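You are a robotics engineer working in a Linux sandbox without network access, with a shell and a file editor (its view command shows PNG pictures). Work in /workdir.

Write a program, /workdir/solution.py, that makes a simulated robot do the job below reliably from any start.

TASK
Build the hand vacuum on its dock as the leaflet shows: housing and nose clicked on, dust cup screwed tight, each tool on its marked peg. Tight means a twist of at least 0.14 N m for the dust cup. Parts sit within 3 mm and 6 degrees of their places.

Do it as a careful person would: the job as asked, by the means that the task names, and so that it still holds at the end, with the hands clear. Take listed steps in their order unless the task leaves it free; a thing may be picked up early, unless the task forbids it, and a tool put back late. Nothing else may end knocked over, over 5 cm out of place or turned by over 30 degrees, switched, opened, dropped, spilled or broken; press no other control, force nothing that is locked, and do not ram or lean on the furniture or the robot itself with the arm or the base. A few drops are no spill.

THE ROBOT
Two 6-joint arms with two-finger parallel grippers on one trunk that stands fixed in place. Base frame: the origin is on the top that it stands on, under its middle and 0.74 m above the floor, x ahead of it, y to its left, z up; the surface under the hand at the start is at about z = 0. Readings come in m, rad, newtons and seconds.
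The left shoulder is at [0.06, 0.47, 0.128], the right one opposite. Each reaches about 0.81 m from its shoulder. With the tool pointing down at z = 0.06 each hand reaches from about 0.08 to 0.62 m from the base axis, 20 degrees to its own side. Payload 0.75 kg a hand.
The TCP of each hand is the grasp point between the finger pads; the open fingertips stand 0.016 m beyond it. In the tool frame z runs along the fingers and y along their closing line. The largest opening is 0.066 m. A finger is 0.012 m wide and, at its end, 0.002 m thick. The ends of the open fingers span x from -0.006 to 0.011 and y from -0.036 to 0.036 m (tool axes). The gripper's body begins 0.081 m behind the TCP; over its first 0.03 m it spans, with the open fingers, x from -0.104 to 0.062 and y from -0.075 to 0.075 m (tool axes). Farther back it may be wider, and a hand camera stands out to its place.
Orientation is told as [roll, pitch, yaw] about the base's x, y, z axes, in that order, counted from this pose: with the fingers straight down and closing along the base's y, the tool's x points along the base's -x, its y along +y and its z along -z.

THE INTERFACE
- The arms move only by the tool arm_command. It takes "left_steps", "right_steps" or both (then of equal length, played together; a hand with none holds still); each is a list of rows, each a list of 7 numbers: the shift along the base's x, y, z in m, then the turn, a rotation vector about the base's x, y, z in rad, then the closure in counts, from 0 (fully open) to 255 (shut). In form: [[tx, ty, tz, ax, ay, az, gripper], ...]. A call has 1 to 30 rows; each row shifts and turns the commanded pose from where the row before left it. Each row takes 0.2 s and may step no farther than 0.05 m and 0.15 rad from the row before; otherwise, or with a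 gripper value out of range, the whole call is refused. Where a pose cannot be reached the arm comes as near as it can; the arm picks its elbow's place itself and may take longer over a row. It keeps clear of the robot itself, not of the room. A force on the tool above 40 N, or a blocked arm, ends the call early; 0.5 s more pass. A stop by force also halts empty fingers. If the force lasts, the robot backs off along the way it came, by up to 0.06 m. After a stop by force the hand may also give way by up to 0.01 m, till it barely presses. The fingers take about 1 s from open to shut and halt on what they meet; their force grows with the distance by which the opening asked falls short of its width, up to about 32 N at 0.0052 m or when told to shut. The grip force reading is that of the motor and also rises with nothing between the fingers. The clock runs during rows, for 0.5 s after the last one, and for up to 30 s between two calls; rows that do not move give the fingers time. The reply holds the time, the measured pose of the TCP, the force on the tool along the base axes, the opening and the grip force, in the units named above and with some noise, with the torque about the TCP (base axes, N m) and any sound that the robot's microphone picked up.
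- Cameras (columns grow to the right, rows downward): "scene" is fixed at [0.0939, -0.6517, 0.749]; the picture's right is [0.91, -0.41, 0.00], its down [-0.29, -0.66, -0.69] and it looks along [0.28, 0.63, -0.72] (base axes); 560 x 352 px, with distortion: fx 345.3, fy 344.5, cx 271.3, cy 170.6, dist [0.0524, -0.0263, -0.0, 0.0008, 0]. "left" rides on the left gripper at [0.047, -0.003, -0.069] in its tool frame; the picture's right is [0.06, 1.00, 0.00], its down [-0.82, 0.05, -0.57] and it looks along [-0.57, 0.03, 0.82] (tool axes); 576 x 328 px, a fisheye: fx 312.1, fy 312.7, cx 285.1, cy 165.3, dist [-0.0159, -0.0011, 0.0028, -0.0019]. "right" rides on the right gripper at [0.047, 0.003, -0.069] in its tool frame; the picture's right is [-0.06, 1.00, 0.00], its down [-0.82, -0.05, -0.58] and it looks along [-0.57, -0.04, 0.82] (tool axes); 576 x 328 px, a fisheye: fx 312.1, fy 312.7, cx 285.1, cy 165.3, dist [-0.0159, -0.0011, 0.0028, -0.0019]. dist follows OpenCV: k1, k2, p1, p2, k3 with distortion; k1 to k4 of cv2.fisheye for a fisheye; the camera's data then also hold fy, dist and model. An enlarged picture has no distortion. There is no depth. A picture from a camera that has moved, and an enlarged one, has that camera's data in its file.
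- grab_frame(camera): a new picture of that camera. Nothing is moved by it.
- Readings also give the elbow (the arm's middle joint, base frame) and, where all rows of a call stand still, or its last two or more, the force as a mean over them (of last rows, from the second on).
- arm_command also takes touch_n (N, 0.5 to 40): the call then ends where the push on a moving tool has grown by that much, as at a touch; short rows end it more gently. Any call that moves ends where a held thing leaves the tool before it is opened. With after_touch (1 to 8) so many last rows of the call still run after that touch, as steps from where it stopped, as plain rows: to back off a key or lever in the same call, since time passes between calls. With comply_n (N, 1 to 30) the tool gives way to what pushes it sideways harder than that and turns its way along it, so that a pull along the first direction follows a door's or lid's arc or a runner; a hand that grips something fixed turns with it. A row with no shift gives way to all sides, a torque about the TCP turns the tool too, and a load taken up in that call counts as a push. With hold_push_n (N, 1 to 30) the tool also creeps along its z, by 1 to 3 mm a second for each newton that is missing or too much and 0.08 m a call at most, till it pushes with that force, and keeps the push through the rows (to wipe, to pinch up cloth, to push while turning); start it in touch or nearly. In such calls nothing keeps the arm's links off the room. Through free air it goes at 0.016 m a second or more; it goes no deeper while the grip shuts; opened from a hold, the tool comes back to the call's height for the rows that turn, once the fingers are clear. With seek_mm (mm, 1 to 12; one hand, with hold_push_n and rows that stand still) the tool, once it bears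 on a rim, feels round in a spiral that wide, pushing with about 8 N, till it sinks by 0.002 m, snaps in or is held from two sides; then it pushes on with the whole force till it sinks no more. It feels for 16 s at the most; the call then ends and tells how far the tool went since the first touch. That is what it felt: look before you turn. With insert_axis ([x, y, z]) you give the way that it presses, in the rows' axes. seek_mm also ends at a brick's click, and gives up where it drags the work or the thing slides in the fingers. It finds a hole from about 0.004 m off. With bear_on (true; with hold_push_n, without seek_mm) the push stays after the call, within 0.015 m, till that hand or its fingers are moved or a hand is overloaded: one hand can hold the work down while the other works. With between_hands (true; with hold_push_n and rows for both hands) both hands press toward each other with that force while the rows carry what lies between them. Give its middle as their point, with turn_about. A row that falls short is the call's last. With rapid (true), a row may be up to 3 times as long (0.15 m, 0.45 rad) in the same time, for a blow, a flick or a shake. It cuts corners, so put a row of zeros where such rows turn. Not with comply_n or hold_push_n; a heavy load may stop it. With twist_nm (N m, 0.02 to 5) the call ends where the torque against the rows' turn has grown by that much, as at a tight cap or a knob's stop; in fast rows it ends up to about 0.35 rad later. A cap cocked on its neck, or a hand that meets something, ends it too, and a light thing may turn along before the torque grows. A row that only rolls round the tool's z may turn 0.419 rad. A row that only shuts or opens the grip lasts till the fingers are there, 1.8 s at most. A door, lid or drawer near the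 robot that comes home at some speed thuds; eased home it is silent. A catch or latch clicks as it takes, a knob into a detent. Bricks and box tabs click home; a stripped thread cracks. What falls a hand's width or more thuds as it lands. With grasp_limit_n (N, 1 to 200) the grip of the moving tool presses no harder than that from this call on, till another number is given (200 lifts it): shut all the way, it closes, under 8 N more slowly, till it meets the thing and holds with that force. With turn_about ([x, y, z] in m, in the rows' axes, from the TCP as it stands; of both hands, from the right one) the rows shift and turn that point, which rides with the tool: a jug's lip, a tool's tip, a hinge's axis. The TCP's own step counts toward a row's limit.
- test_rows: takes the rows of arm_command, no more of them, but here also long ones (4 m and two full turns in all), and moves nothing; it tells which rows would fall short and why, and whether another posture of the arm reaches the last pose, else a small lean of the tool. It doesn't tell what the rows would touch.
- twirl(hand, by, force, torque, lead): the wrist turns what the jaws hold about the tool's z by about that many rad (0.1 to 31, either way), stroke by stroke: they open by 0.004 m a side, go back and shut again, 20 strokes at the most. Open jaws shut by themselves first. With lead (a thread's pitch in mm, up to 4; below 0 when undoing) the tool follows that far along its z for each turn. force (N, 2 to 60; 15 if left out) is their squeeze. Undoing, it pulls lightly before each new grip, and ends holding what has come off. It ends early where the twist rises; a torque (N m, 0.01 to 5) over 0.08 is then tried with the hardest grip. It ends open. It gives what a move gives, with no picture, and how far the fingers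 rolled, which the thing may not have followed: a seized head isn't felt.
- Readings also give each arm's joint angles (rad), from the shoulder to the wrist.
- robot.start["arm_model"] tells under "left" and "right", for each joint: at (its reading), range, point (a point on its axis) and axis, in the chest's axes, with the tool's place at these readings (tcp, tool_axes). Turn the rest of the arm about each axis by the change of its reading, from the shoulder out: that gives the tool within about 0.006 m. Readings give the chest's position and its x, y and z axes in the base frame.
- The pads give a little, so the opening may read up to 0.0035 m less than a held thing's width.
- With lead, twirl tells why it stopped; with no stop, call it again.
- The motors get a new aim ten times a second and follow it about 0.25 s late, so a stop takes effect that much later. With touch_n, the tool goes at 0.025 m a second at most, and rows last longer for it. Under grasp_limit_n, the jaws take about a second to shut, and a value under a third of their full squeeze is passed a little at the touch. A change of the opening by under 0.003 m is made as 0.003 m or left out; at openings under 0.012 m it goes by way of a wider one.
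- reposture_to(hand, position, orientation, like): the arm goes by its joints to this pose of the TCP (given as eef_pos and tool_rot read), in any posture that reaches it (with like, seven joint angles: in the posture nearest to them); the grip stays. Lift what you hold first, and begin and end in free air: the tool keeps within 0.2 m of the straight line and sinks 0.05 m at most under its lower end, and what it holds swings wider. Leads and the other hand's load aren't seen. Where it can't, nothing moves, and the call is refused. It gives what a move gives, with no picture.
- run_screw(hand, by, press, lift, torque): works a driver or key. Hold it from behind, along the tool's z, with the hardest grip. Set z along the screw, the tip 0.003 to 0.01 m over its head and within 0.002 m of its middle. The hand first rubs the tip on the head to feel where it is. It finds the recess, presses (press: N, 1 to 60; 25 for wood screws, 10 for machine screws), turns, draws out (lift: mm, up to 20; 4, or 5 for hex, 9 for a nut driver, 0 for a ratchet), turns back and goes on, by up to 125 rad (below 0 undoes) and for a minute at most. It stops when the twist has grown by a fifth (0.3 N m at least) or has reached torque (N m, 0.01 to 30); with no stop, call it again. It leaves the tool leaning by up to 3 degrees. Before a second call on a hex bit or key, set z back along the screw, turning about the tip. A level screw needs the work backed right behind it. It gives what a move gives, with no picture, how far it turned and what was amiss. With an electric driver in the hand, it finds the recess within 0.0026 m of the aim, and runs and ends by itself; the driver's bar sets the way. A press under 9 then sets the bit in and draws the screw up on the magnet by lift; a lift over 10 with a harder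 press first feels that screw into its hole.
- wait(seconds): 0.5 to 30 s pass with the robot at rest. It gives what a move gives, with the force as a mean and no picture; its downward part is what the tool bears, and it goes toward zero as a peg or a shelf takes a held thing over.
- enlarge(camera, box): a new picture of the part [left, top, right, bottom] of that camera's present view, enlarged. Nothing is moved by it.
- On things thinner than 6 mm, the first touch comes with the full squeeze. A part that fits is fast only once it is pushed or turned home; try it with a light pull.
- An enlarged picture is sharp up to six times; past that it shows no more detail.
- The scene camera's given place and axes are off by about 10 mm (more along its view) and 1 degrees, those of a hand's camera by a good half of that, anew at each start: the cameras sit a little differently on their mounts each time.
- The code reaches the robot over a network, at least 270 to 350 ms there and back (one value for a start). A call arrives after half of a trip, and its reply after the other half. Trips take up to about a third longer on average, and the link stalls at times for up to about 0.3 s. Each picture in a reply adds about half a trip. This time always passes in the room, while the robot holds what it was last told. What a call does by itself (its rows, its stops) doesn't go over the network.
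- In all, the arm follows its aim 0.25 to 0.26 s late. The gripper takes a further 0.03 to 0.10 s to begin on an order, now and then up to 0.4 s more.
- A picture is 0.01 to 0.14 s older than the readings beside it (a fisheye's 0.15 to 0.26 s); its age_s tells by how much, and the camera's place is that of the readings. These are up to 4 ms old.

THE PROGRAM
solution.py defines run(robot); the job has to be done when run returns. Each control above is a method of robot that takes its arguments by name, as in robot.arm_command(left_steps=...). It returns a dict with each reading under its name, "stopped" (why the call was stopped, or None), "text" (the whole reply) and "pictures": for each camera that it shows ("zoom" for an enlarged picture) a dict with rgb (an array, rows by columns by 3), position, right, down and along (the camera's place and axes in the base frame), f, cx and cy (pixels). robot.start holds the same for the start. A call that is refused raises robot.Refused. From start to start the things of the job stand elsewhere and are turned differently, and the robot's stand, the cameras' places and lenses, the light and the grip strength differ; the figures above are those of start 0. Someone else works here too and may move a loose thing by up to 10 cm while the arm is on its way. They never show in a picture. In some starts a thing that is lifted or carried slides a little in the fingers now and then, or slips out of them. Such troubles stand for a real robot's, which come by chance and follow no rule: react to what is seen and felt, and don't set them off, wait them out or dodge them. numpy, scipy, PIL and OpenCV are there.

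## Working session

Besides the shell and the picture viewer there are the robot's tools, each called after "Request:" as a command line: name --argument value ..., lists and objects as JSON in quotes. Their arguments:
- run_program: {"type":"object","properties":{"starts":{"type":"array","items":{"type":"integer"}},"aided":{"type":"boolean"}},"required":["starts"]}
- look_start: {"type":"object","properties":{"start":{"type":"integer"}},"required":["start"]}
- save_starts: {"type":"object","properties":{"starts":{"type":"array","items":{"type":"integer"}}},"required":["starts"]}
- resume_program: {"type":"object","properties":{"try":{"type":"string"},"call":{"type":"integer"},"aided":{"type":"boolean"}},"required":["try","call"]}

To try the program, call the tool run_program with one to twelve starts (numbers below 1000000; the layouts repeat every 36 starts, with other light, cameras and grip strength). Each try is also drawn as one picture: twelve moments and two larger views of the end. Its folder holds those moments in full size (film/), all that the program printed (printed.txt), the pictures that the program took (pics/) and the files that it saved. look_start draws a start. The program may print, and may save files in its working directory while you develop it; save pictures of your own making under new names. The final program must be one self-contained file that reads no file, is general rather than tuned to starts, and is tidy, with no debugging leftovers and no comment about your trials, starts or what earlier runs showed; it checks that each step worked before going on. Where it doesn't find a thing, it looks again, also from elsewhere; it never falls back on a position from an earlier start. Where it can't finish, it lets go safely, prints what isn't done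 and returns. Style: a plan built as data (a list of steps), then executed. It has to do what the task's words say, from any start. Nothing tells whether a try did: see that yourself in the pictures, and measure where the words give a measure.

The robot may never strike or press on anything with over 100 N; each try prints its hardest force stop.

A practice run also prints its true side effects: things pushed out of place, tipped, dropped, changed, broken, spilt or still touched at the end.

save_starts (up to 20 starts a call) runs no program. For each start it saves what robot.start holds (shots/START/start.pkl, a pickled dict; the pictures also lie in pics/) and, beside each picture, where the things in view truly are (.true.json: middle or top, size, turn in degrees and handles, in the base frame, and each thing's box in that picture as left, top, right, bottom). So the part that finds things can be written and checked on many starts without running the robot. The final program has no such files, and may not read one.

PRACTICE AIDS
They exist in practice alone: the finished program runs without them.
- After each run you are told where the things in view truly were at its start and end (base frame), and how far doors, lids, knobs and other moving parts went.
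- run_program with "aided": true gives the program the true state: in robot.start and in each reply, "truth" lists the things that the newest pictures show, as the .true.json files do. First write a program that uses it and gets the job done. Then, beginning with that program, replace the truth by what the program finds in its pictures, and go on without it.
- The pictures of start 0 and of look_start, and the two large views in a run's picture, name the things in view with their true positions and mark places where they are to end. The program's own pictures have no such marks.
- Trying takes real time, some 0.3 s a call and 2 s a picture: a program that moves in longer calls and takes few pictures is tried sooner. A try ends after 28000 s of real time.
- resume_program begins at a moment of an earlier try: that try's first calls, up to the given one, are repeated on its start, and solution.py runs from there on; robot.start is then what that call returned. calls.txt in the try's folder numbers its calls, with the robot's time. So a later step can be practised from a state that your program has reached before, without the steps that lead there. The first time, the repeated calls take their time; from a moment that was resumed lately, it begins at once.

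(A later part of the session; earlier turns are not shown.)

View /workdir/tmp/a.png

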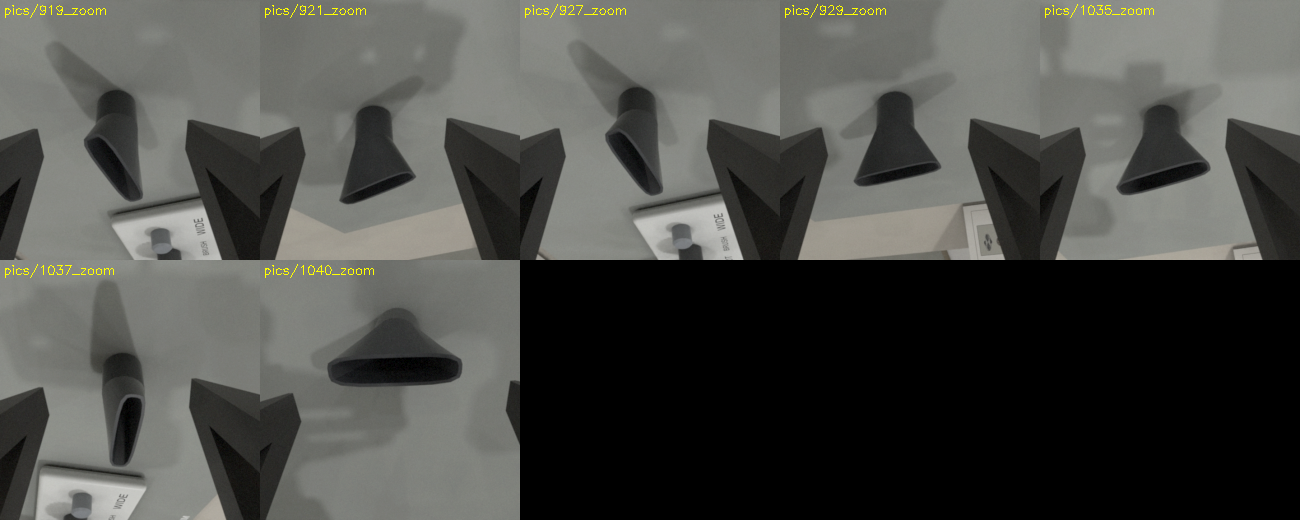

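```bash
cd /workdir && cmp solution.py tmp/final_v1.py && echo same && wc -l solution.py src/* && ls runs | tail -5
```

```text
same
  2367 solution.py
   191 src/a_geometry.py
   330 src/b_shapes.py
   258 src/c_vision.py
   194 src/d_arm.py
   199 src/e_cell.py
    85 src/f_calibration.py
   245 src/g_finding.py
   229 src/h_grips.py
   183 src/i_eyes.py
   167 src/j_hands.py
   339 src/k_job.py
  4787 total
026_start168
026_start174
026_start175
026_start177
026_start178
```

```bash
cd /workdir && cat src/g_finding.py
```

```text
# ---------------------------------------------------------------- finding things

Guess = namedtuple('Guess', 'thing evidence share')


def evidence(view, things, shifts=np.zeros((1, 3)), leeway=0.7 * MM):
    """How much the picture speaks for each thing at each shift, counted in spots."""
    if len(shifts) > 2000:
        return np.hstack([evidence(view, things, half, leeway) for half in np.array_split(shifts, 2)])
    pixels = leeway * view.focal / norm(things[0].centre - view.eye)
    blur = min((0, 1, 2, 4, 8, 12), key=lambda blur: abs(np.hypot(blur, 1) - pixels))
    lines, lens, scores = view.lines(blur, masked=True), view.lens, []
    moves = (lens @ shifts.T).astype(np.float32)[:, :, None]
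    for thing in things:
        points, tangents, weights, spots, paints = thing.shape.sketch(local(thing.pose, view.eye))
        rays = lens @ (carry(thing.pose, np.vstack([points, spots])) - view.eye).T
        count, runs = len(points), lens @ thing.pose[:3, :3] @ tangents.T
        wanted = -doubled(unit((runs[:2] * rays[2, :count] - rays[:2, :count] * runs[2]).T))
        x, y, z = moves + rays.astype(np.float32)[:, None]
        x, y = x / np.maximum(z, MM), y / np.maximum(z, MM)
        found = unpacked(lines, x[:, :count], y[:, :count])
        agree = np.clip(found[..., 0] * wanted[:, 0] + found[..., 1] * wanted[:, 1], 0, 1)
        scores.append((agree - 0.3 * found[..., 2]) @ weights.astype(np.float32))
        if len(spots):
            x, y, (_, rows, columns) = x[:, count:] / 2, y[:, count:] / 2, view.tones.shape
            y = np.where((y > 0) & (y < rows - 1), y + paints.astype(np.float32) * rows, -9)
            scores[-1] += 0.4 * unpacked(view.tones.reshape(-1, columns), x, y).sum(1)
    return np.array(scores)


def certainty(view, thing):
    """The evidence for a part as a share of the most that there could be."""
    _, _, weights, _, paints = thing.shape.sketch(local(thing.pose, view.eye))
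    return evidence(view, [thing]).item() / (0.7 * weights.sum() + 0.4 * np.where(paints, 1, 0.15).sum())


def level_grid(across, along, step):
    return grid(np.arange(-across, across + 1e-6, step), np.arange(-along, along + 1e-6, step), [0])


def best_guesses(things, shifts, scores, count, alike=3):
    """The things that score best, each at its best shift. Few of one name point the same way."""
    guesses = []
    for k in np.argsort(-scores.max(1)):
        twins = [other for other in guesses if other.name == things[k].name
                 and other.pose[:3, 2] @ things[k].pose[:3, 2] > 0.8]
        if len(twins) < alike:
            guesses.append(things[k].at(shifted(things[k].pose, shifts[scores[k].argmax()])))
        if len(guesses) == count:
            break
    return guesses


def swings(view, tool, thing, others):
    """The likeliest poses of a held part that may have swung round the line between the fingers."""
    shifts = grid(np.arange(-20, 21, 2.5), [0], np.arange(-20, 21, 2.5)) @ tool[:3, :3].T * MM
    tries = [thing.at(nudged(thing.pose, np.r_[0, 0, 0, angle * tool[:3, 1]], carry(tool, 6 * MM * UP)))
             for angle in np.arange(-96, 97, 6) * DEG]
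    scores = np.array([agreement(view, swung, np.c_[shifts, 0 * shifts], others) for swung in tries])
    return best_guesses(tries, shifts, scores - 1.5 * np.median(scores, 1, keepdims=True), 12, alike=4)


def find_dock(views):
    """The view that shows the dock best and the dock in it, which may yet be some degrees off."""
    shifts, found = level_grid(0.2, 0.2, 0.01), []
    for view in views:
        middle = view.on_level(view.size[None] / 2, BOARD_TOP)[0]
        turned = [Thing('dock', DOCK, pose(middle, about(2, angle))) for angle in np.arange(30) * np.pi / 15]
        for dock in best_guesses(turned, shifts, evidence(view, turned, shifts, 6 * MM), 3):
            locate(view, dock, spread(8, 18, 3, 5), scales=[1])
            found.append((evidence(view, [dock]).item(), view, dock))
        if max(score for score, _, _ in found) > 90:
            break
    log('dock guesses', np.round([f[0] for f in found], 1))  #DEV
    if not found:
        raise Unseen('no picture shows the dock')
    return max(found, key=lambda entry: entry[0])[1:]


def find_upright(views, name, shape, middle, across, along):
    """A big thing that stands about square to the robot, somewhere round the middle."""
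    thing = Thing(name, shape, pose(middle))
    for reach, step in ((1, 8 * MM), (0.1, 2 * MM)):
        shifts = level_grid(across * reach, along * reach, step)
        turned = [thing.at(thing.pose @ pose(axes=about(2, k * step / shape.radius))) for k in range(-3, 4)]
        scores = sum(evidence(view, turned, shifts, step) for view in views)
        thing, = best_guesses(turned, shifts, scores, 1)
    log(name, thing.pose[:3, 3], yaw(thing.pose) / DEG, scores.max())  #DEV
    return thing


def ground(points, floors):
    """The height of the table, the board or the dock's plate under each point."""
    height = np.zeros(points.shape[:-1])
    for floor in floors:
        slab = PLATE if floor.shape is DOCK else floor.shape
        over = slab.distance(local(floor.pose, points) * (1, 1, 0) + slab.middle) < 0
        height = np.maximum(height, over * (floor.pose[2, 3] + slab.corners[:, 2].max()))
    return height


def resting(name, axes, spot, floors):
    """The part with these axes and its middle over the spot, let down on the ground."""
    shape = PARTS[name]
    corners = (shape.corners - shape.middle) @ axes.T
    middle = np.r_[spot[:2], (ground(corners + spot, floors) - corners[:, 2]).max()]
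    return Thing(name, shape, pose(middle - axes @ shape.middle, axes))


def leeway(thing, board):
    """How far a part can roll either way before it leaves the board. Endless if it has no call to."""
    ends = carry(thing.pose, np.outer((0, thing.shape.height), UP))
    if not thing.shape.round or abs(thing.pose[2, 2]) > 0.7 or not ground(ends, [board]).any():
        return np.inf
    ways = np.arange(-60, 61) * MM
    off = ground(thing.centre + np.outer(ways, unit(np.cross(thing.pose[:3, 2], UP))), [board]) == 0
    return abs(ways[off]).min(initial=np.inf)


def attitudes(name):
    """Axes of the part as it may stand or lie on level ground."""
    spins = [0] if PARTS[name].round else np.arange(6) * np.pi / 6
    ways = [*grid([0], (0, np.pi), spins), *grid(np.arange(20) * np.pi / 10, [LYING[name] * DEG], [0])]
    return [about(2, heading) @ about(1, tilt) @ about(2, spin) for heading, tilt, spin in ways]


TABLE_ROWS, TABLE_COLUMNS = 126, 262
TABLE = grid(np.arange(TABLE_ROWS) * 5 + 20, np.arange(TABLE_COLUMNS) * 5 - 655, [28]) * MM


def peaks(values, least):
    """The spots of the table where the values peak, the highest first."""
    values = values.reshape(TABLE_ROWS, TABLE_COLUMNS).astype(np.float32)
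    found = np.flatnonzero((values == cv2.dilate(values, np.ones((9, 9)))) & (values > least))
    return list(TABLE[found[np.argsort(-values.ravel()[found])]])


def odd_spots(views, known):
    """Spots where the views agree on colours or bent edges that no known thing accounts for."""
    votes, voters = np.zeros((2, len(TABLE)))
    for view in views:
        mask = view.open_ground(known)[::2, ::2]
        field = cv2.resize(view.field(0), mask.shape[::-1], interpolation=cv2.INTER_AREA)
        colour = (1 + unpacked(view.tones[[2, 4, 5, 6, 7]].max(0))) / 2
        layers = np.dstack([field, norm(field), colour, np.ones_like(mask)]) * mask[..., None]
        layers = cv2.GaussianBlur(layers, (0, 0), 0.007 * view.focal / view.eye[2])
        odd = 3 * (layers[..., 2] - norm(layers[..., :2])) + layers[..., 3]
        pixels = view.project(TABLE).reshape(TABLE_ROWS, TABLE_COLUMNS, 2) / 2
        vote, voter = sample(np.dstack([odd, layers[..., 4]]) * mask[..., None], pixels).reshape(-1, 2).T
        votes, voters = votes + vote, voters + voter
    return peaks(votes / (voters + 0.3), 0.08)


def likely_spots(views, name, known, floors):
    """Spots where the part, standing or lying, would fit the views best."""
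    things = [resting(name, axes, np.zeros(3), ()) for axes in attitudes(name)[::2]]
    shifts = TABLE * (1, 1, 0) + np.outer(ground(TABLE, floors), UP)
    scores, voters = np.zeros((len(things), len(TABLE))), np.zeros(len(TABLE))
    for view in views:
        seen = view.shows(shifts + 0.025 * UP, known)
        if seen.any():
            scores[:, seen] += evidence(view, things, shifts[seen], 4 * MM)
        voters += seen
    return peaks(scores.max(0) / (voters + 1), 0)


def clashes(thing, others):
    """Whether the thing reaches deep into any of the others."""
    points = carry(thing.pose, np.vstack([thing.shape.corners, thing.shape.middle]))
    return any(other.shape.distance(local(other.pose, points)).min() < -8 * MM
               or norm(other.centre - thing.centre) < 28 * MM for other in others)


def refine(views, thing, flat):
    """Shifts and turns a part in ever smaller steps to where the views speak most for it."""
    turns = np.vstack([np.zeros(3), UP, -UP] if flat else [np.zeros(3), np.eye(3), -np.eye(3)])
    for step in np.array([4, 2.5, 1.5, 1]) * MM:
        tries = [thing.at(nudged(thing.pose, np.r_[0, 0, 0, vector], thing.centre))
                 for vector in turns * 1.4 * step / thing.shape.radius]
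        nudges = grid(*[np.arange(-2, 3)] * 3) * step * (1, 1, 0.3 if flat else 0.8)
        scores = sum(evidence(view, tries, nudges, 0.7 * step) for view in views)
        thing, = best_guesses(tries, nudges, scores, 1)
    return Guess(thing, scores.max() / len(views), np.mean([certainty(view, thing) for view in views]))


def perched(views, thing, height):
    """The likeliest guess at a part that may be stuck askew, up to so high over its place."""
    tips = [np.zeros(3), *(tilt * DEG * about(2, k * np.pi / 4)[0] for tilt, k in grid((12, 24, 36), range(8)))]
    tries = [thing.at(nudged(thing.pose, np.r_[0, 0, 0, tip], thing.pose[:3, 3])) for tip in tips]
    shifts = grid(*[np.arange(-8, 9, 4)] * 2, np.arange(0, height / MM + 8, 4)) * MM
    scores = sum(evidence(view, tries, shifts, 3 * MM) for view in views)
    return ranked(refine(views, guess, flat=False) for guess in best_guesses(tries, shifts, scores, 3))[0]


def explain(views, spot, names, known, floors):
    """The parts that may lie at the spot, the likeliest first."""
    around = spot + level_grid(0.03, 0.03, 0.02)
    worth = [view.shows(around, known).mean() ** 3 * min(unit(view.eye - spot)[2], 0.85)
             / norm(view.eye - spot) for view in views]
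    views = [views[k] for k in np.argsort(worth)[::-1][:5] if worth[k] > 0.2 * max(worth)]
    if not views:
        return []
    ways = level_grid(0.048, 0.048, 0.048)
    slope = np.cross(ground(spot + ways, floors) @ ways, UP).round(6)
    things = [resting(name, axes, spot, floors) for name in names for axes in attitudes(name)]
    if slope.any():
        tip = np.r_[0, 0, 0, 19 * DEG * unit(slope)]
        things += [thing.at(nudged(thing.pose, tip, thing.centre)) for thing in things]
    shifts = level_grid(0.036, 0.036, 0.004)
    scores = sum(evidence(view, things, shifts, 3 * MM) for view in views[:3])
    things = best_guesses(things, shifts, scores, 8, alike=2)
    if not slope.any():
        things = [resting(thing.name, thing.pose[:3, :3], thing.centre, floors) for thing in things]
    guesses = [refine(views, thing, flat=not slope.any()) for thing in things]
    return ranked(guess for guess in guesses if not clashes(guess.thing, known))


def ranked(guesses):
    return sorted(guesses, key=lambda guess: -guess.evidence)


def find_parts(views, names, known, floors):
    """Finds as many of the named parts as it can: the plain ones first, then the rest among them."""
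    found = []
    for least in (0.45, 0.25):
        taken = [*known, *(guess.thing for guess in found)]
        left = [name for name in names if all(name != thing.name for thing in taken)]
        spots = odd_spots(views, taken)[:len(left) + 5] if left else []
        if least < 0.45:
            spots += [spot for name in left for spot in likely_spots(views, name, taken, floors)[:2]]
        guesses = []
        for k, spot in enumerate(spots):
            if all(norm(spot - other) > 0.02 for other in spots[:k]):
                own = explain(views, spot, left, taken, floors)  #DEV
                log('  spot', spot[:2], [(g.thing.name.split()[0], int(g.evidence), round(float(g.share), 2), int(lean(g.thing.pose) / DEG)) for g in own[:5]])  #DEV
                guesses += own; continue  #DEV
                guesses += explain(views, spot, left, taken, floors)
        for guess in ranked(guesses):
            if guess.thing.name in left and not clashes(guess.thing, taken):
                left.remove(guess.thing.name)
                taken.append(guess.thing)
                found += [guess] * bool(guess.share > least)
    return found
```

```bash
cd /workdir && cat src/i_eyes.py src/j_hands.py
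```

```text
# ---------------------------------------------------------------- looking

SWEEP = [(0.47, 0.33), (0.33, 0.45), (0.2, 0.33), (0.36, 0.2), (0.18, 0.1), (0.34, 0.0)]
STEEP, FLAT = np.arange(0.6, 1.5, 0.12), np.arange(0.3, 1.0, 0.15)  # elevations of a camera
NEAR, HIGH = (0.19, 0.23, 0.28, 0.34), (0.42, 0.46, 0.38, 0.34, 0.3)  # its distances, the best first


class Eyes:
    """Keeps what the cell knows of the things up to date."""

    def __init__(self, cell):
        self.cell, self.things = cell, cell.things

    def others(self, *but):
        """The things that may hide another."""
        return self.cell.obstacles(['board', 'unknown', *but])

    def sight(self, arm, point, half, distances, elevations, liking, things=()):
        """A picture of the point from where little hides the things. `liking` prices each line of sight."""
        q, choices = self.cell.viewpoints(arm, point, distances, elevations)
        eyes = (forward(arm.side, q) @ arm.mount)[:, :3, 3]
        costs = (liking(unit(point - eyes)) + 5 * abs(choices[:, 2] - distances[0]) + 0.4 * strain(q)
                 + 0.3 * norm((q - arm.joints) * LEVERS) + self.cell.whim(len(q)))
        order = np.argsort(costs)[:20]
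        if things:
            spots = np.vstack([carry(thing.pose, thing.shape.corners) for thing in things])
            spots = spots[norm(spots - point) < half]
            blockers = self.others(*(thing.name for thing in things)) + [arm.other.outline()] * arm.other.grips
            costs[order] += [3 * hidden(spots, eye, blockers).mean() for eye in eyes[order]]
        for k in sorted(order, key=costs.__getitem__)[:5]:
            with suppress(NoWay):
                self.cell.travel(arm, q[k])
                return arm.picture(point, half)
        raise NoWay(f'the {arm.name} camera gets no view')

    def two_sights(self, point, half, distances, elevations, liking=lambda rays: 0, things=()):
        """Pictures of the point from two different sides."""
        arm = self.cell.nearer_arm(point)
        first = self.sight(arm, point, half, distances, elevations, liking, things)

        def elsewhere(rays):
            return liking(rays) + 5 * np.maximum(rays @ unit(point - first.eye) - 0.65, 0)

        return [first, self.sight(arm, point, half, distances, elevations, elsewhere, things)]

    def sweep(self, arm, elevation=1.25):
        """Pictures of the arm's half of the table."""
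        views = []
        for x, y in SWEEP:
            point = np.array([x, y * arm.side, 0.02])
            ahead = pointing(np.arctan2(*(point - shoulder(arm.side))[1::-1]), np.pi / 2 - elevation)[:, 2]
            with suppress(NoWay):
                views.append(self.sight(arm, point, None, HIGH, STEEP, lambda rays: 1.5 * norm(rays - ahead)))
                keep('raw', views[-1])  #DEV
        return views

    def survey(self):
        """Calibrates the arms, and finds the board, the leaflet, the dock and the parts. Names those beyond doubt."""
        cell, views, dock = self.cell, [], None
        for arm in cell.arms:
            arm.reset_aim()
            cell.park(arm)
        calibration = Calibration(cell)
        for arm in cell.arms:
            views += self.sweep(arm, 1.25 - 0.15 * (cell.setbacks % 3))
            if not dock:
                view, dock = find_dock(views[::-1])
                calibration.add(view, dock, dock.pose)
            calibration.look_round(arm, dock)
        cell.park(cell.arms[-1])
        for view in views:
            view.recalibrate()
        board = find_upright(views, 'board', BOARD, (0.33, 0, 0), 0.06, 0.14)
        leaflet = find_upright(views, 'leaflet', LEAFLET, board.pose[:3, 3] + (0.28, 0, 0), 0.06, 0.14)
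        self.things.clear()
        self.things.update(board=board, dock=dock, leaflet=leaflet)
        guesses = find_parts(views, list(PARTS), self.others(), [board])
        self.things.update({guess.thing.name: guess.thing for guess in guesses})
        log('found', [(g.thing.name[:4], round(float(g.share), 2)) for g in guesses]); dev.check(self.things)  #DEV
        return [thing.name for thing, _, share in guesses if share > 0.4 and ground(thing.centre, [board])]

    def close_up(self, name, loose):
        """Finds out from two sides exactly how a part lies. Tells whether it is there at all."""
        thing, known, floors = self.things[name], self.others(name), self.cell.floors
        spot, axis = np.r_[thing.centre[:2], TABLE[0, 2]], thing.pose[:3, 2]
        try:
            views = self.two_sights(thing.centre, 0.075, NEAR, STEEP, things=[thing],
                                    liking=lambda rays: abs(rays[:, 2] + 0.8) + 0.8 * abs(abs(rays @ axis) - 0.65))
        finally:
            del self.things[name]
        guesses = [refine(views, thing, flat=False), *explain(views, spot, [name], known, floors)]
        if ranked(guesses)[0].share < 0.45:
            guesses += explain(views, spot, [other for other in loose if other != name], known, floors)
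        log('look', name, [(g.thing.name[:4], int(g.evidence), round(float(g.share), 2), int(lean(g.thing.pose) / DEG)) for g in ranked(guesses)[:6]])  #DEV
        thing, _, share = ranked(guesses)[0]
        scores = fit(views, [thing], [spread(2, 2, 3, 5)], known, reaches=(8, 6, 4, 3, 2, 1.5))
        for view in views: keep('look ' + name, view, [thing], known)  #DEV
        log('  fit', scores.round(2), thing.centre, round(lean(thing.pose) / DEG, 1))  #DEV
        if share > (0.3 if thing.name == name else 0.5) and scores.min() > MET:
            if thing.name == 'foam filter' and lean(thing.pose) > 120 * DEG:
                thing.pose = thing.pose @ pose(2 * thing.shape.middle, about(0, np.pi))
            self.things[thing.name] = thing
        return name in self.things

    def find(self, name, loose):
        """Finds a loose part exactly: where it was, else round there, else anywhere on the table."""
        last, wrong = self.things.get(name), []
        if last and self.close_up(name, loose):
            return self.things[name]
        for elevation in [None] * bool(last) + [1.25, 0.9]:
            if elevation:
                views = [view for arm in self.cell.arms for view in self.sweep(arm, elevation)]
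            else:
                views = self.two_sights(np.r_[last.centre[:2], 0.02], 0.22, HIGH[2:], STEEP[3:])
                for view in views: keep('round', view)  #DEV
            for _ in range(2):
                found = find_parts(views, [name], self.others() + wrong, self.cell.floors)
                log('search', name, elevation, [(g.thing.centre, g.share) for g in found])  #DEV
                if not found:
                    break
                self.things[name] = found[0].thing
                wrong.append(found[0].thing)
                if self.close_up(name, loose):
                    return self.things[name]
        raise Trouble(f'the {name} is nowhere to be seen')

    def find_dock(self, built):
        """Finds the dock anew, and takes what is built on it to have gone along."""
        dock, others = self.things['dock'], self.others('dock')
        for distances in (HIGH[3:], HIGH):
            views = self.two_sights(dock.centre, 0.55 * distances[0], distances, STEEP[2:])
            seen = dock.at(dock.pose)
            if locate(views[1], seen, spread(3, 1.5, 0.5, 1.5), others) < WELL_MET:
                _, seen = find_dock(views)
                others = self.others('dock', *built)
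            seen.pose = pose((*seen.pose[:2, 3], dock.pose[2, 3]), about(2, yaw(seen.pose)))
            search(views, seen, spread(3, 1.5, 0.3, 1.5), others)
            scores = fit(views, [seen], [spread(3, 1.5, 0.3, 1.5)], others)
            log('dock again', scores.round(2), (gap(seen.pose, dock.pose) * np.repeat([1e3, 1 / DEG], 3)).round(1))  #DEV
            for view in views: keep('dock again', view, [seen], others)  #DEV
            if scores.min() > MET:
                shift = level(seen.pose) @ invert(dock.pose)
                for name in ('dock', *built):
                    self.things[name].pose = shift @ self.things[name].pose
                return
        raise Trouble('the dock is not to be seen')

    def look_in_hand(self, arm):
        """Measures how the part sits in the fingers."""
        part, view = arm.load, arm.picture()
        if part.name in SOFT:
            share = np.clip((arm.opening + MM) / arm.grip.width, 0.7, 1)
            part.shape = Squashed(PARTS[part.name], arm.grasp[:3, 1], share)
        taken, unsure, others = part.at(part.pose), spread(2.5, 2.5, 4, 2), self.others()
        score = locate(view, part, unsure, others)
        for swung in swings(view, arm.pose, taken, others) if score < WELL_MET else ():
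            own = locate(view, swung, unsure, others, scales=[1])
            if own > max(score + 0.1, WELL_MET):
                part.pose, score = swung.pose, own
        log('  in hand', round(score, 2), 'moved', (gap(invert(arm.pose) @ part.pose, invert(arm.grasp), part.shape.middle) * np.repeat([1e3, 1 / DEG], 3)).round(1), 'width', arm.opening)  #DEV
        keep('hand ' + part.name, view, [part], self.others())  #DEV
        if score < MET:
            raise Unseen(f'the {part.name} is not in the fingers as it was taken')
        arm.grasp = invert(part.pose) @ arm.pose
        return view

    def compare(self, own, side, part, base, others):
        """Fits a part and its base to two pictures. The first has the say on where the part is."""
        seen, unsure, priors = part.at(part.pose), spread(2, 1.5, 0.5, 0.7), [part.pose, base.pose]
        locate(side, seen, unsure, [base, *others], scales=(1, 1.5, 3))
        side.pose = shifted(side.pose, part.centre - seen.centre)
        for scale in (1, 1.5, 3):
            part.pose, base.pose = priors
            search([own, side], base, scale * unsure, [part, *others])
            scores = fit([own, side], [part, base], [spread(1, 1, 1.5, 0.2), scale * unsure], others, priors=priors)
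            log('  compare', scores.round(2).tolist(), 'base moved', ((base.pose - priors[1])[:3, 3] * 1e3).round(1), 'lean', round(lean(base.pose) / DEG, 1))  #DEV
            if scores[:, 1].min() > MET:
                break
        keep('own ' + part.name, own, [part, base], others); keep('side ' + part.name, side, [part, base], others)  #DEV
        if scores[:, 1].min() < MET:
            raise Unseen(f'the {part.name} or its place is not where it should be seen')


# ---------------------------------------------------------------- taking and leaving

STRIDE = 10 * MM  # shorter steps get lost in the joints' friction
BEARING = 5  # N by which the load on the tool grows where a part is set on something
TIGHT = 0.26  # N m of twist as the wrists read it, which is up to 0.08 too much


class Hands:
    """Takes parts, carries them and lets them go."""

    def __init__(self, cell, eyes):
        self.cell, self.eyes = cell, eyes

    def reach_for(self, arm, thing, grip):
        """Brings the open fingers round a thing, after a last look at it from close by."""
        q = inverse(arm.side, backed(thing.pose @ grip.pose, RUN_UP * np.c_[[1, 1.3, 1.6]]))
        room = np.nan_to_num(self.cell.clearance(arm, q, alone=True), nan=-1)
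        self.cell.travel(arm, q[np.argmax(np.minimum(room, 6 * MM))])
        arm.jaws(grip.opening)
        before = thing.pose  #DEV
        view, others = arm.picture(thing.centre, 0.06), self.eyes.others()
        score = locate(view, thing, spread(1.5, 1, 0.5, 1.5), others, scales=(1, 1, 2))
        log('reach', thing.name, arm.name, 'score', round(score, 2), 'share', round(certainty(view, thing), 2), (gap(thing.pose, before, thing.shape.middle) * np.repeat([1e3, 1 / DEG], 3)).round(1))  #DEV
        keep('take ' + thing.name, view, [thing], others)  #DEV
        if score < MET:
            raise Trouble(f'the {thing.name} is no longer where it was')
        arm.grip = grip
        arm.slide(backed(thing.pose @ grip.pose, 25 * MM), 0.1, hold=0)
        arm.slide(thing.pose @ grip.pose, 0.05, touch_n=15)
        arm.settle(thing.pose @ grip.pose, within=(1.2, 1.5, 2), rounds=2)

    @staticmethod
    def shut(arm, thing):
        arm.jaws(0, SOFT.get(thing.name, 200))
        log('  shut', arm.opening, 'for', arm.grip.width, arm.cell.state[arm.name + '_grasp_force'])  #DEV
        if abs(arm.opening - arm.grip.width) > (14 if thing.name in SOFT else 7) * MM:
            raise Trouble(f'the fingers missed the {thing.name}')

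    def take(self, arm, thing, grip):
        self.reach_for(arm, thing, grip)
        self.shut(arm, thing)
        arm.load, arm.grasp = thing, grip.pose
        self.lift(arm)
        self.eyes.look_in_hand(arm)

    def lift(self, arm, least=LIFT):
        """Raises what the hand holds straight up till it is clear of all round it."""
        goals = shifted(arm.pose, np.outer(np.arange(least, 0.13, 0.01), UP))
        q = inverse(arm.side, goals)
        if reachable(q).any():
            room = self.cell.clearance(arm, q[reachable(q)], alone=True)
            arm.slide(goals[reachable(q)][np.argmax(np.minimum(room, 10 * MM))], 0.06)

    def let_go(self, arm):
        """Opens the fingers and draws them away."""
        if arm.load:
            arm.load.shape = PARTS[arm.load.name]
        arm.load, arm.claimed = None, arm.claimed[:0]
        arm.jaws(max(arm.grip.opening, arm.opening + 8 * MM))
        arm.grip, arm.aim_known = None, False
        self.cell.withdraw(arm)

    def carry_over(self, arm, places, rise, bothers=0):
        """Brings the held part to some height over that one of the places which suits the arm best."""
        tools = places @ arm.grasp
        costs = hardship(self.cell, arm, arm.load, tools, np.full(len(tools), arm.grip.opening), rise) + bothers
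        costs += 0.1 * np.nan_to_num(norm((inverse(arm.side, tools) - arm.joints) * LEVERS))
        log('  over', costs.min().round(2))  #DEV
        for k in np.argsort(costs)[:min(4, np.isfinite(costs).sum())]:
            with suppress(NoWay):
                self.cell.travel(arm, inverse(arm.side, shifted(tools[k], rise * UP)))
                return places[k]
        raise NoWay(f'the {arm.load.name} cannot be set down with this grip')

    @staticmethod
    def sink(arm, place, entry, beyond):
        """Lowers the held part to its entry, then in strides till it bears. Returns its height over the place."""
        goal, foot, free = place @ arm.grasp, invert(arm.grasp)[:3, 3], arm.wrench[2]
        first = entry + 1.5 * MM
        for stop in np.linspace(first, -beyond, int((first + beyond) / STRIDE + 0.7) + 1):
            arm.ease(shifted(goal, stop * UP), foot, hold=2)
            log('    sink', round(stop * 1e3, 1), 'off', (gap(arm.load.pose, place) * np.repeat([1e3, 1 / DEG], 3)).round(1), arm.wrench.round(2))  #DEV
            if arm.wrench[2] - free > BEARING and gap(arm.load.pose, place)[2] > stop + 1.5 * MM:
                break
        height = gap(arm.load.pose, place)[2]
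        arm.relax()
        return height

    def tighten(self, arm, thing, angle):
        """Turns a thing in strokes of this angle, in steps that shorten as the twist grows. Tells if it got tight."""
        turns = about(2, -np.arange(0, angle + DEG, 5 * DEG))
        arc, twist = inverse(arm.side, level(thing.pose) @ pose(axes=turns) @ arm.grip.pose), 0
        for _ in range(int(20 / angle)):
            self.shut(arm, thing)
            rest = arc[1:]
            while len(rest) and twist < TIGHT:
                piece, rest = np.split(rest, [3 if twist < 0.12 else 1])
                arm.follow(piece, 0.16, hold=0, push=4)
                twist = (arm.wrench[5] - arm.other.wrench[5]) / 2
                log('    turn', len(rest), round(twist, 2), 'off', (gap(arm.pose @ invert(arm.grip.pose), thing.pose) * np.repeat([1e3, 1 / DEG], 3)).round(1), arm.wrench.round(2), arm.other.wrench.round(2), self.cell.heard)  #DEV
            arm.relax()
            if twist >= TIGHT:
                return True
            arm.jaws(arm.grip.opening)
            arm.follow(arc[::-1], 0.2)
        return False

    def has_room(self, arm, place):
        """Whether the hand, as it now holds the part, stays clear of all else with the part in this place."""
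        return self.cell.clearance(arm, inverse(arm.side, place @ arm.grasp)[None], cargo=NOTHING, alone=True) > 0

    def set_down(self, arm, places, bothers):
        """Stands or lays the held part on one of the places, turned about its axis as suits the arm."""
        turned = np.concatenate([spun(place, PARTS[arm.load.name]) for place in places])
        for _ in range(3):
            place = self.carry_over(arm, turned, LIFT, np.repeat(bothers, len(turned) // len(places)))
            with suppress(Unseen):
                self.eyes.look_in_hand(arm)
            if self.has_room(arm, place):
                arm.slide(shifted(place, 15 * MM * UP) @ arm.grasp, 0.06)
                self.sink(arm, place, 3 * MM, 6 * MM)
                return self.let_go(arm)
        raise NoWay(f'the {arm.load.name} keeps sliding in the fingers')

    def put_aside(self, arm):
        """Sets the held part down at a free spot: standing or lying, else as it is held."""
        part = arm.load
        bothers, places = zip(*((bother, down.pose) for bother, down in resting_places(self.cell, part)))
        with suppress(NoWay):
            return self.set_down(arm, places, bothers)
        axes = about(2, np.arange(12) * np.pi / 6) @ part.pose[:3, :3]
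        places = np.array([resting(part.name, own, spot, self.cell.floors).pose
                           for spot in free_spots(self.cell, part) for own in axes])
        for height in (0, 6 * MM, 14 * MM):
            with suppress(NoWay):
                return self.set_down(arm, shifted(places, height * UP), np.zeros(len(places)))
        raise NoWay(f'the {part.name} cannot be set down')

    def free(self, arm):
        """Leaves the hand empty and away from what it has touched."""
        if arm.load:
            self.cell.call('wait', seconds=1.5)
            if arm.opening > 0.4 * arm.grip.width:
                self.lift(arm, least=10 * MM)
                with suppress(Unseen):
                    self.eyes.look_in_hand(arm)
                return self.put_aside(arm)
            arm.load.pose = resting(arm.load.name, arm.load.pose[:3, :3], arm.load.centre, self.cell.floors).pose
        if arm.grip:
            self.let_go(arm)
        elif arm.opening < 15 * MM:
            self.cell.withdraw(arm)
            arm.jaws(WIDEST)

    def shove(self, thing):
        """Pushes a part out of a spot where no grip reaches it."""
        arm, start, end = plan_shove(self.cell, thing)
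        self.cell.park(arm)
        arm.jaws(SHUT)
        self.cell.travel(arm, inverse(arm.side, backed(start, RUN_UP)))
        arm.slide(start, 0.05, touch_n=15)
        arm.settle(start, within=(2, 1.5, 3), rounds=2)
        arm.slide(end, 0.025, touch_n=15)
        thing.pose = shifted(thing.pose, SHOVE * unit(gap(end, start)[:3]))
        self.free(arm)
```

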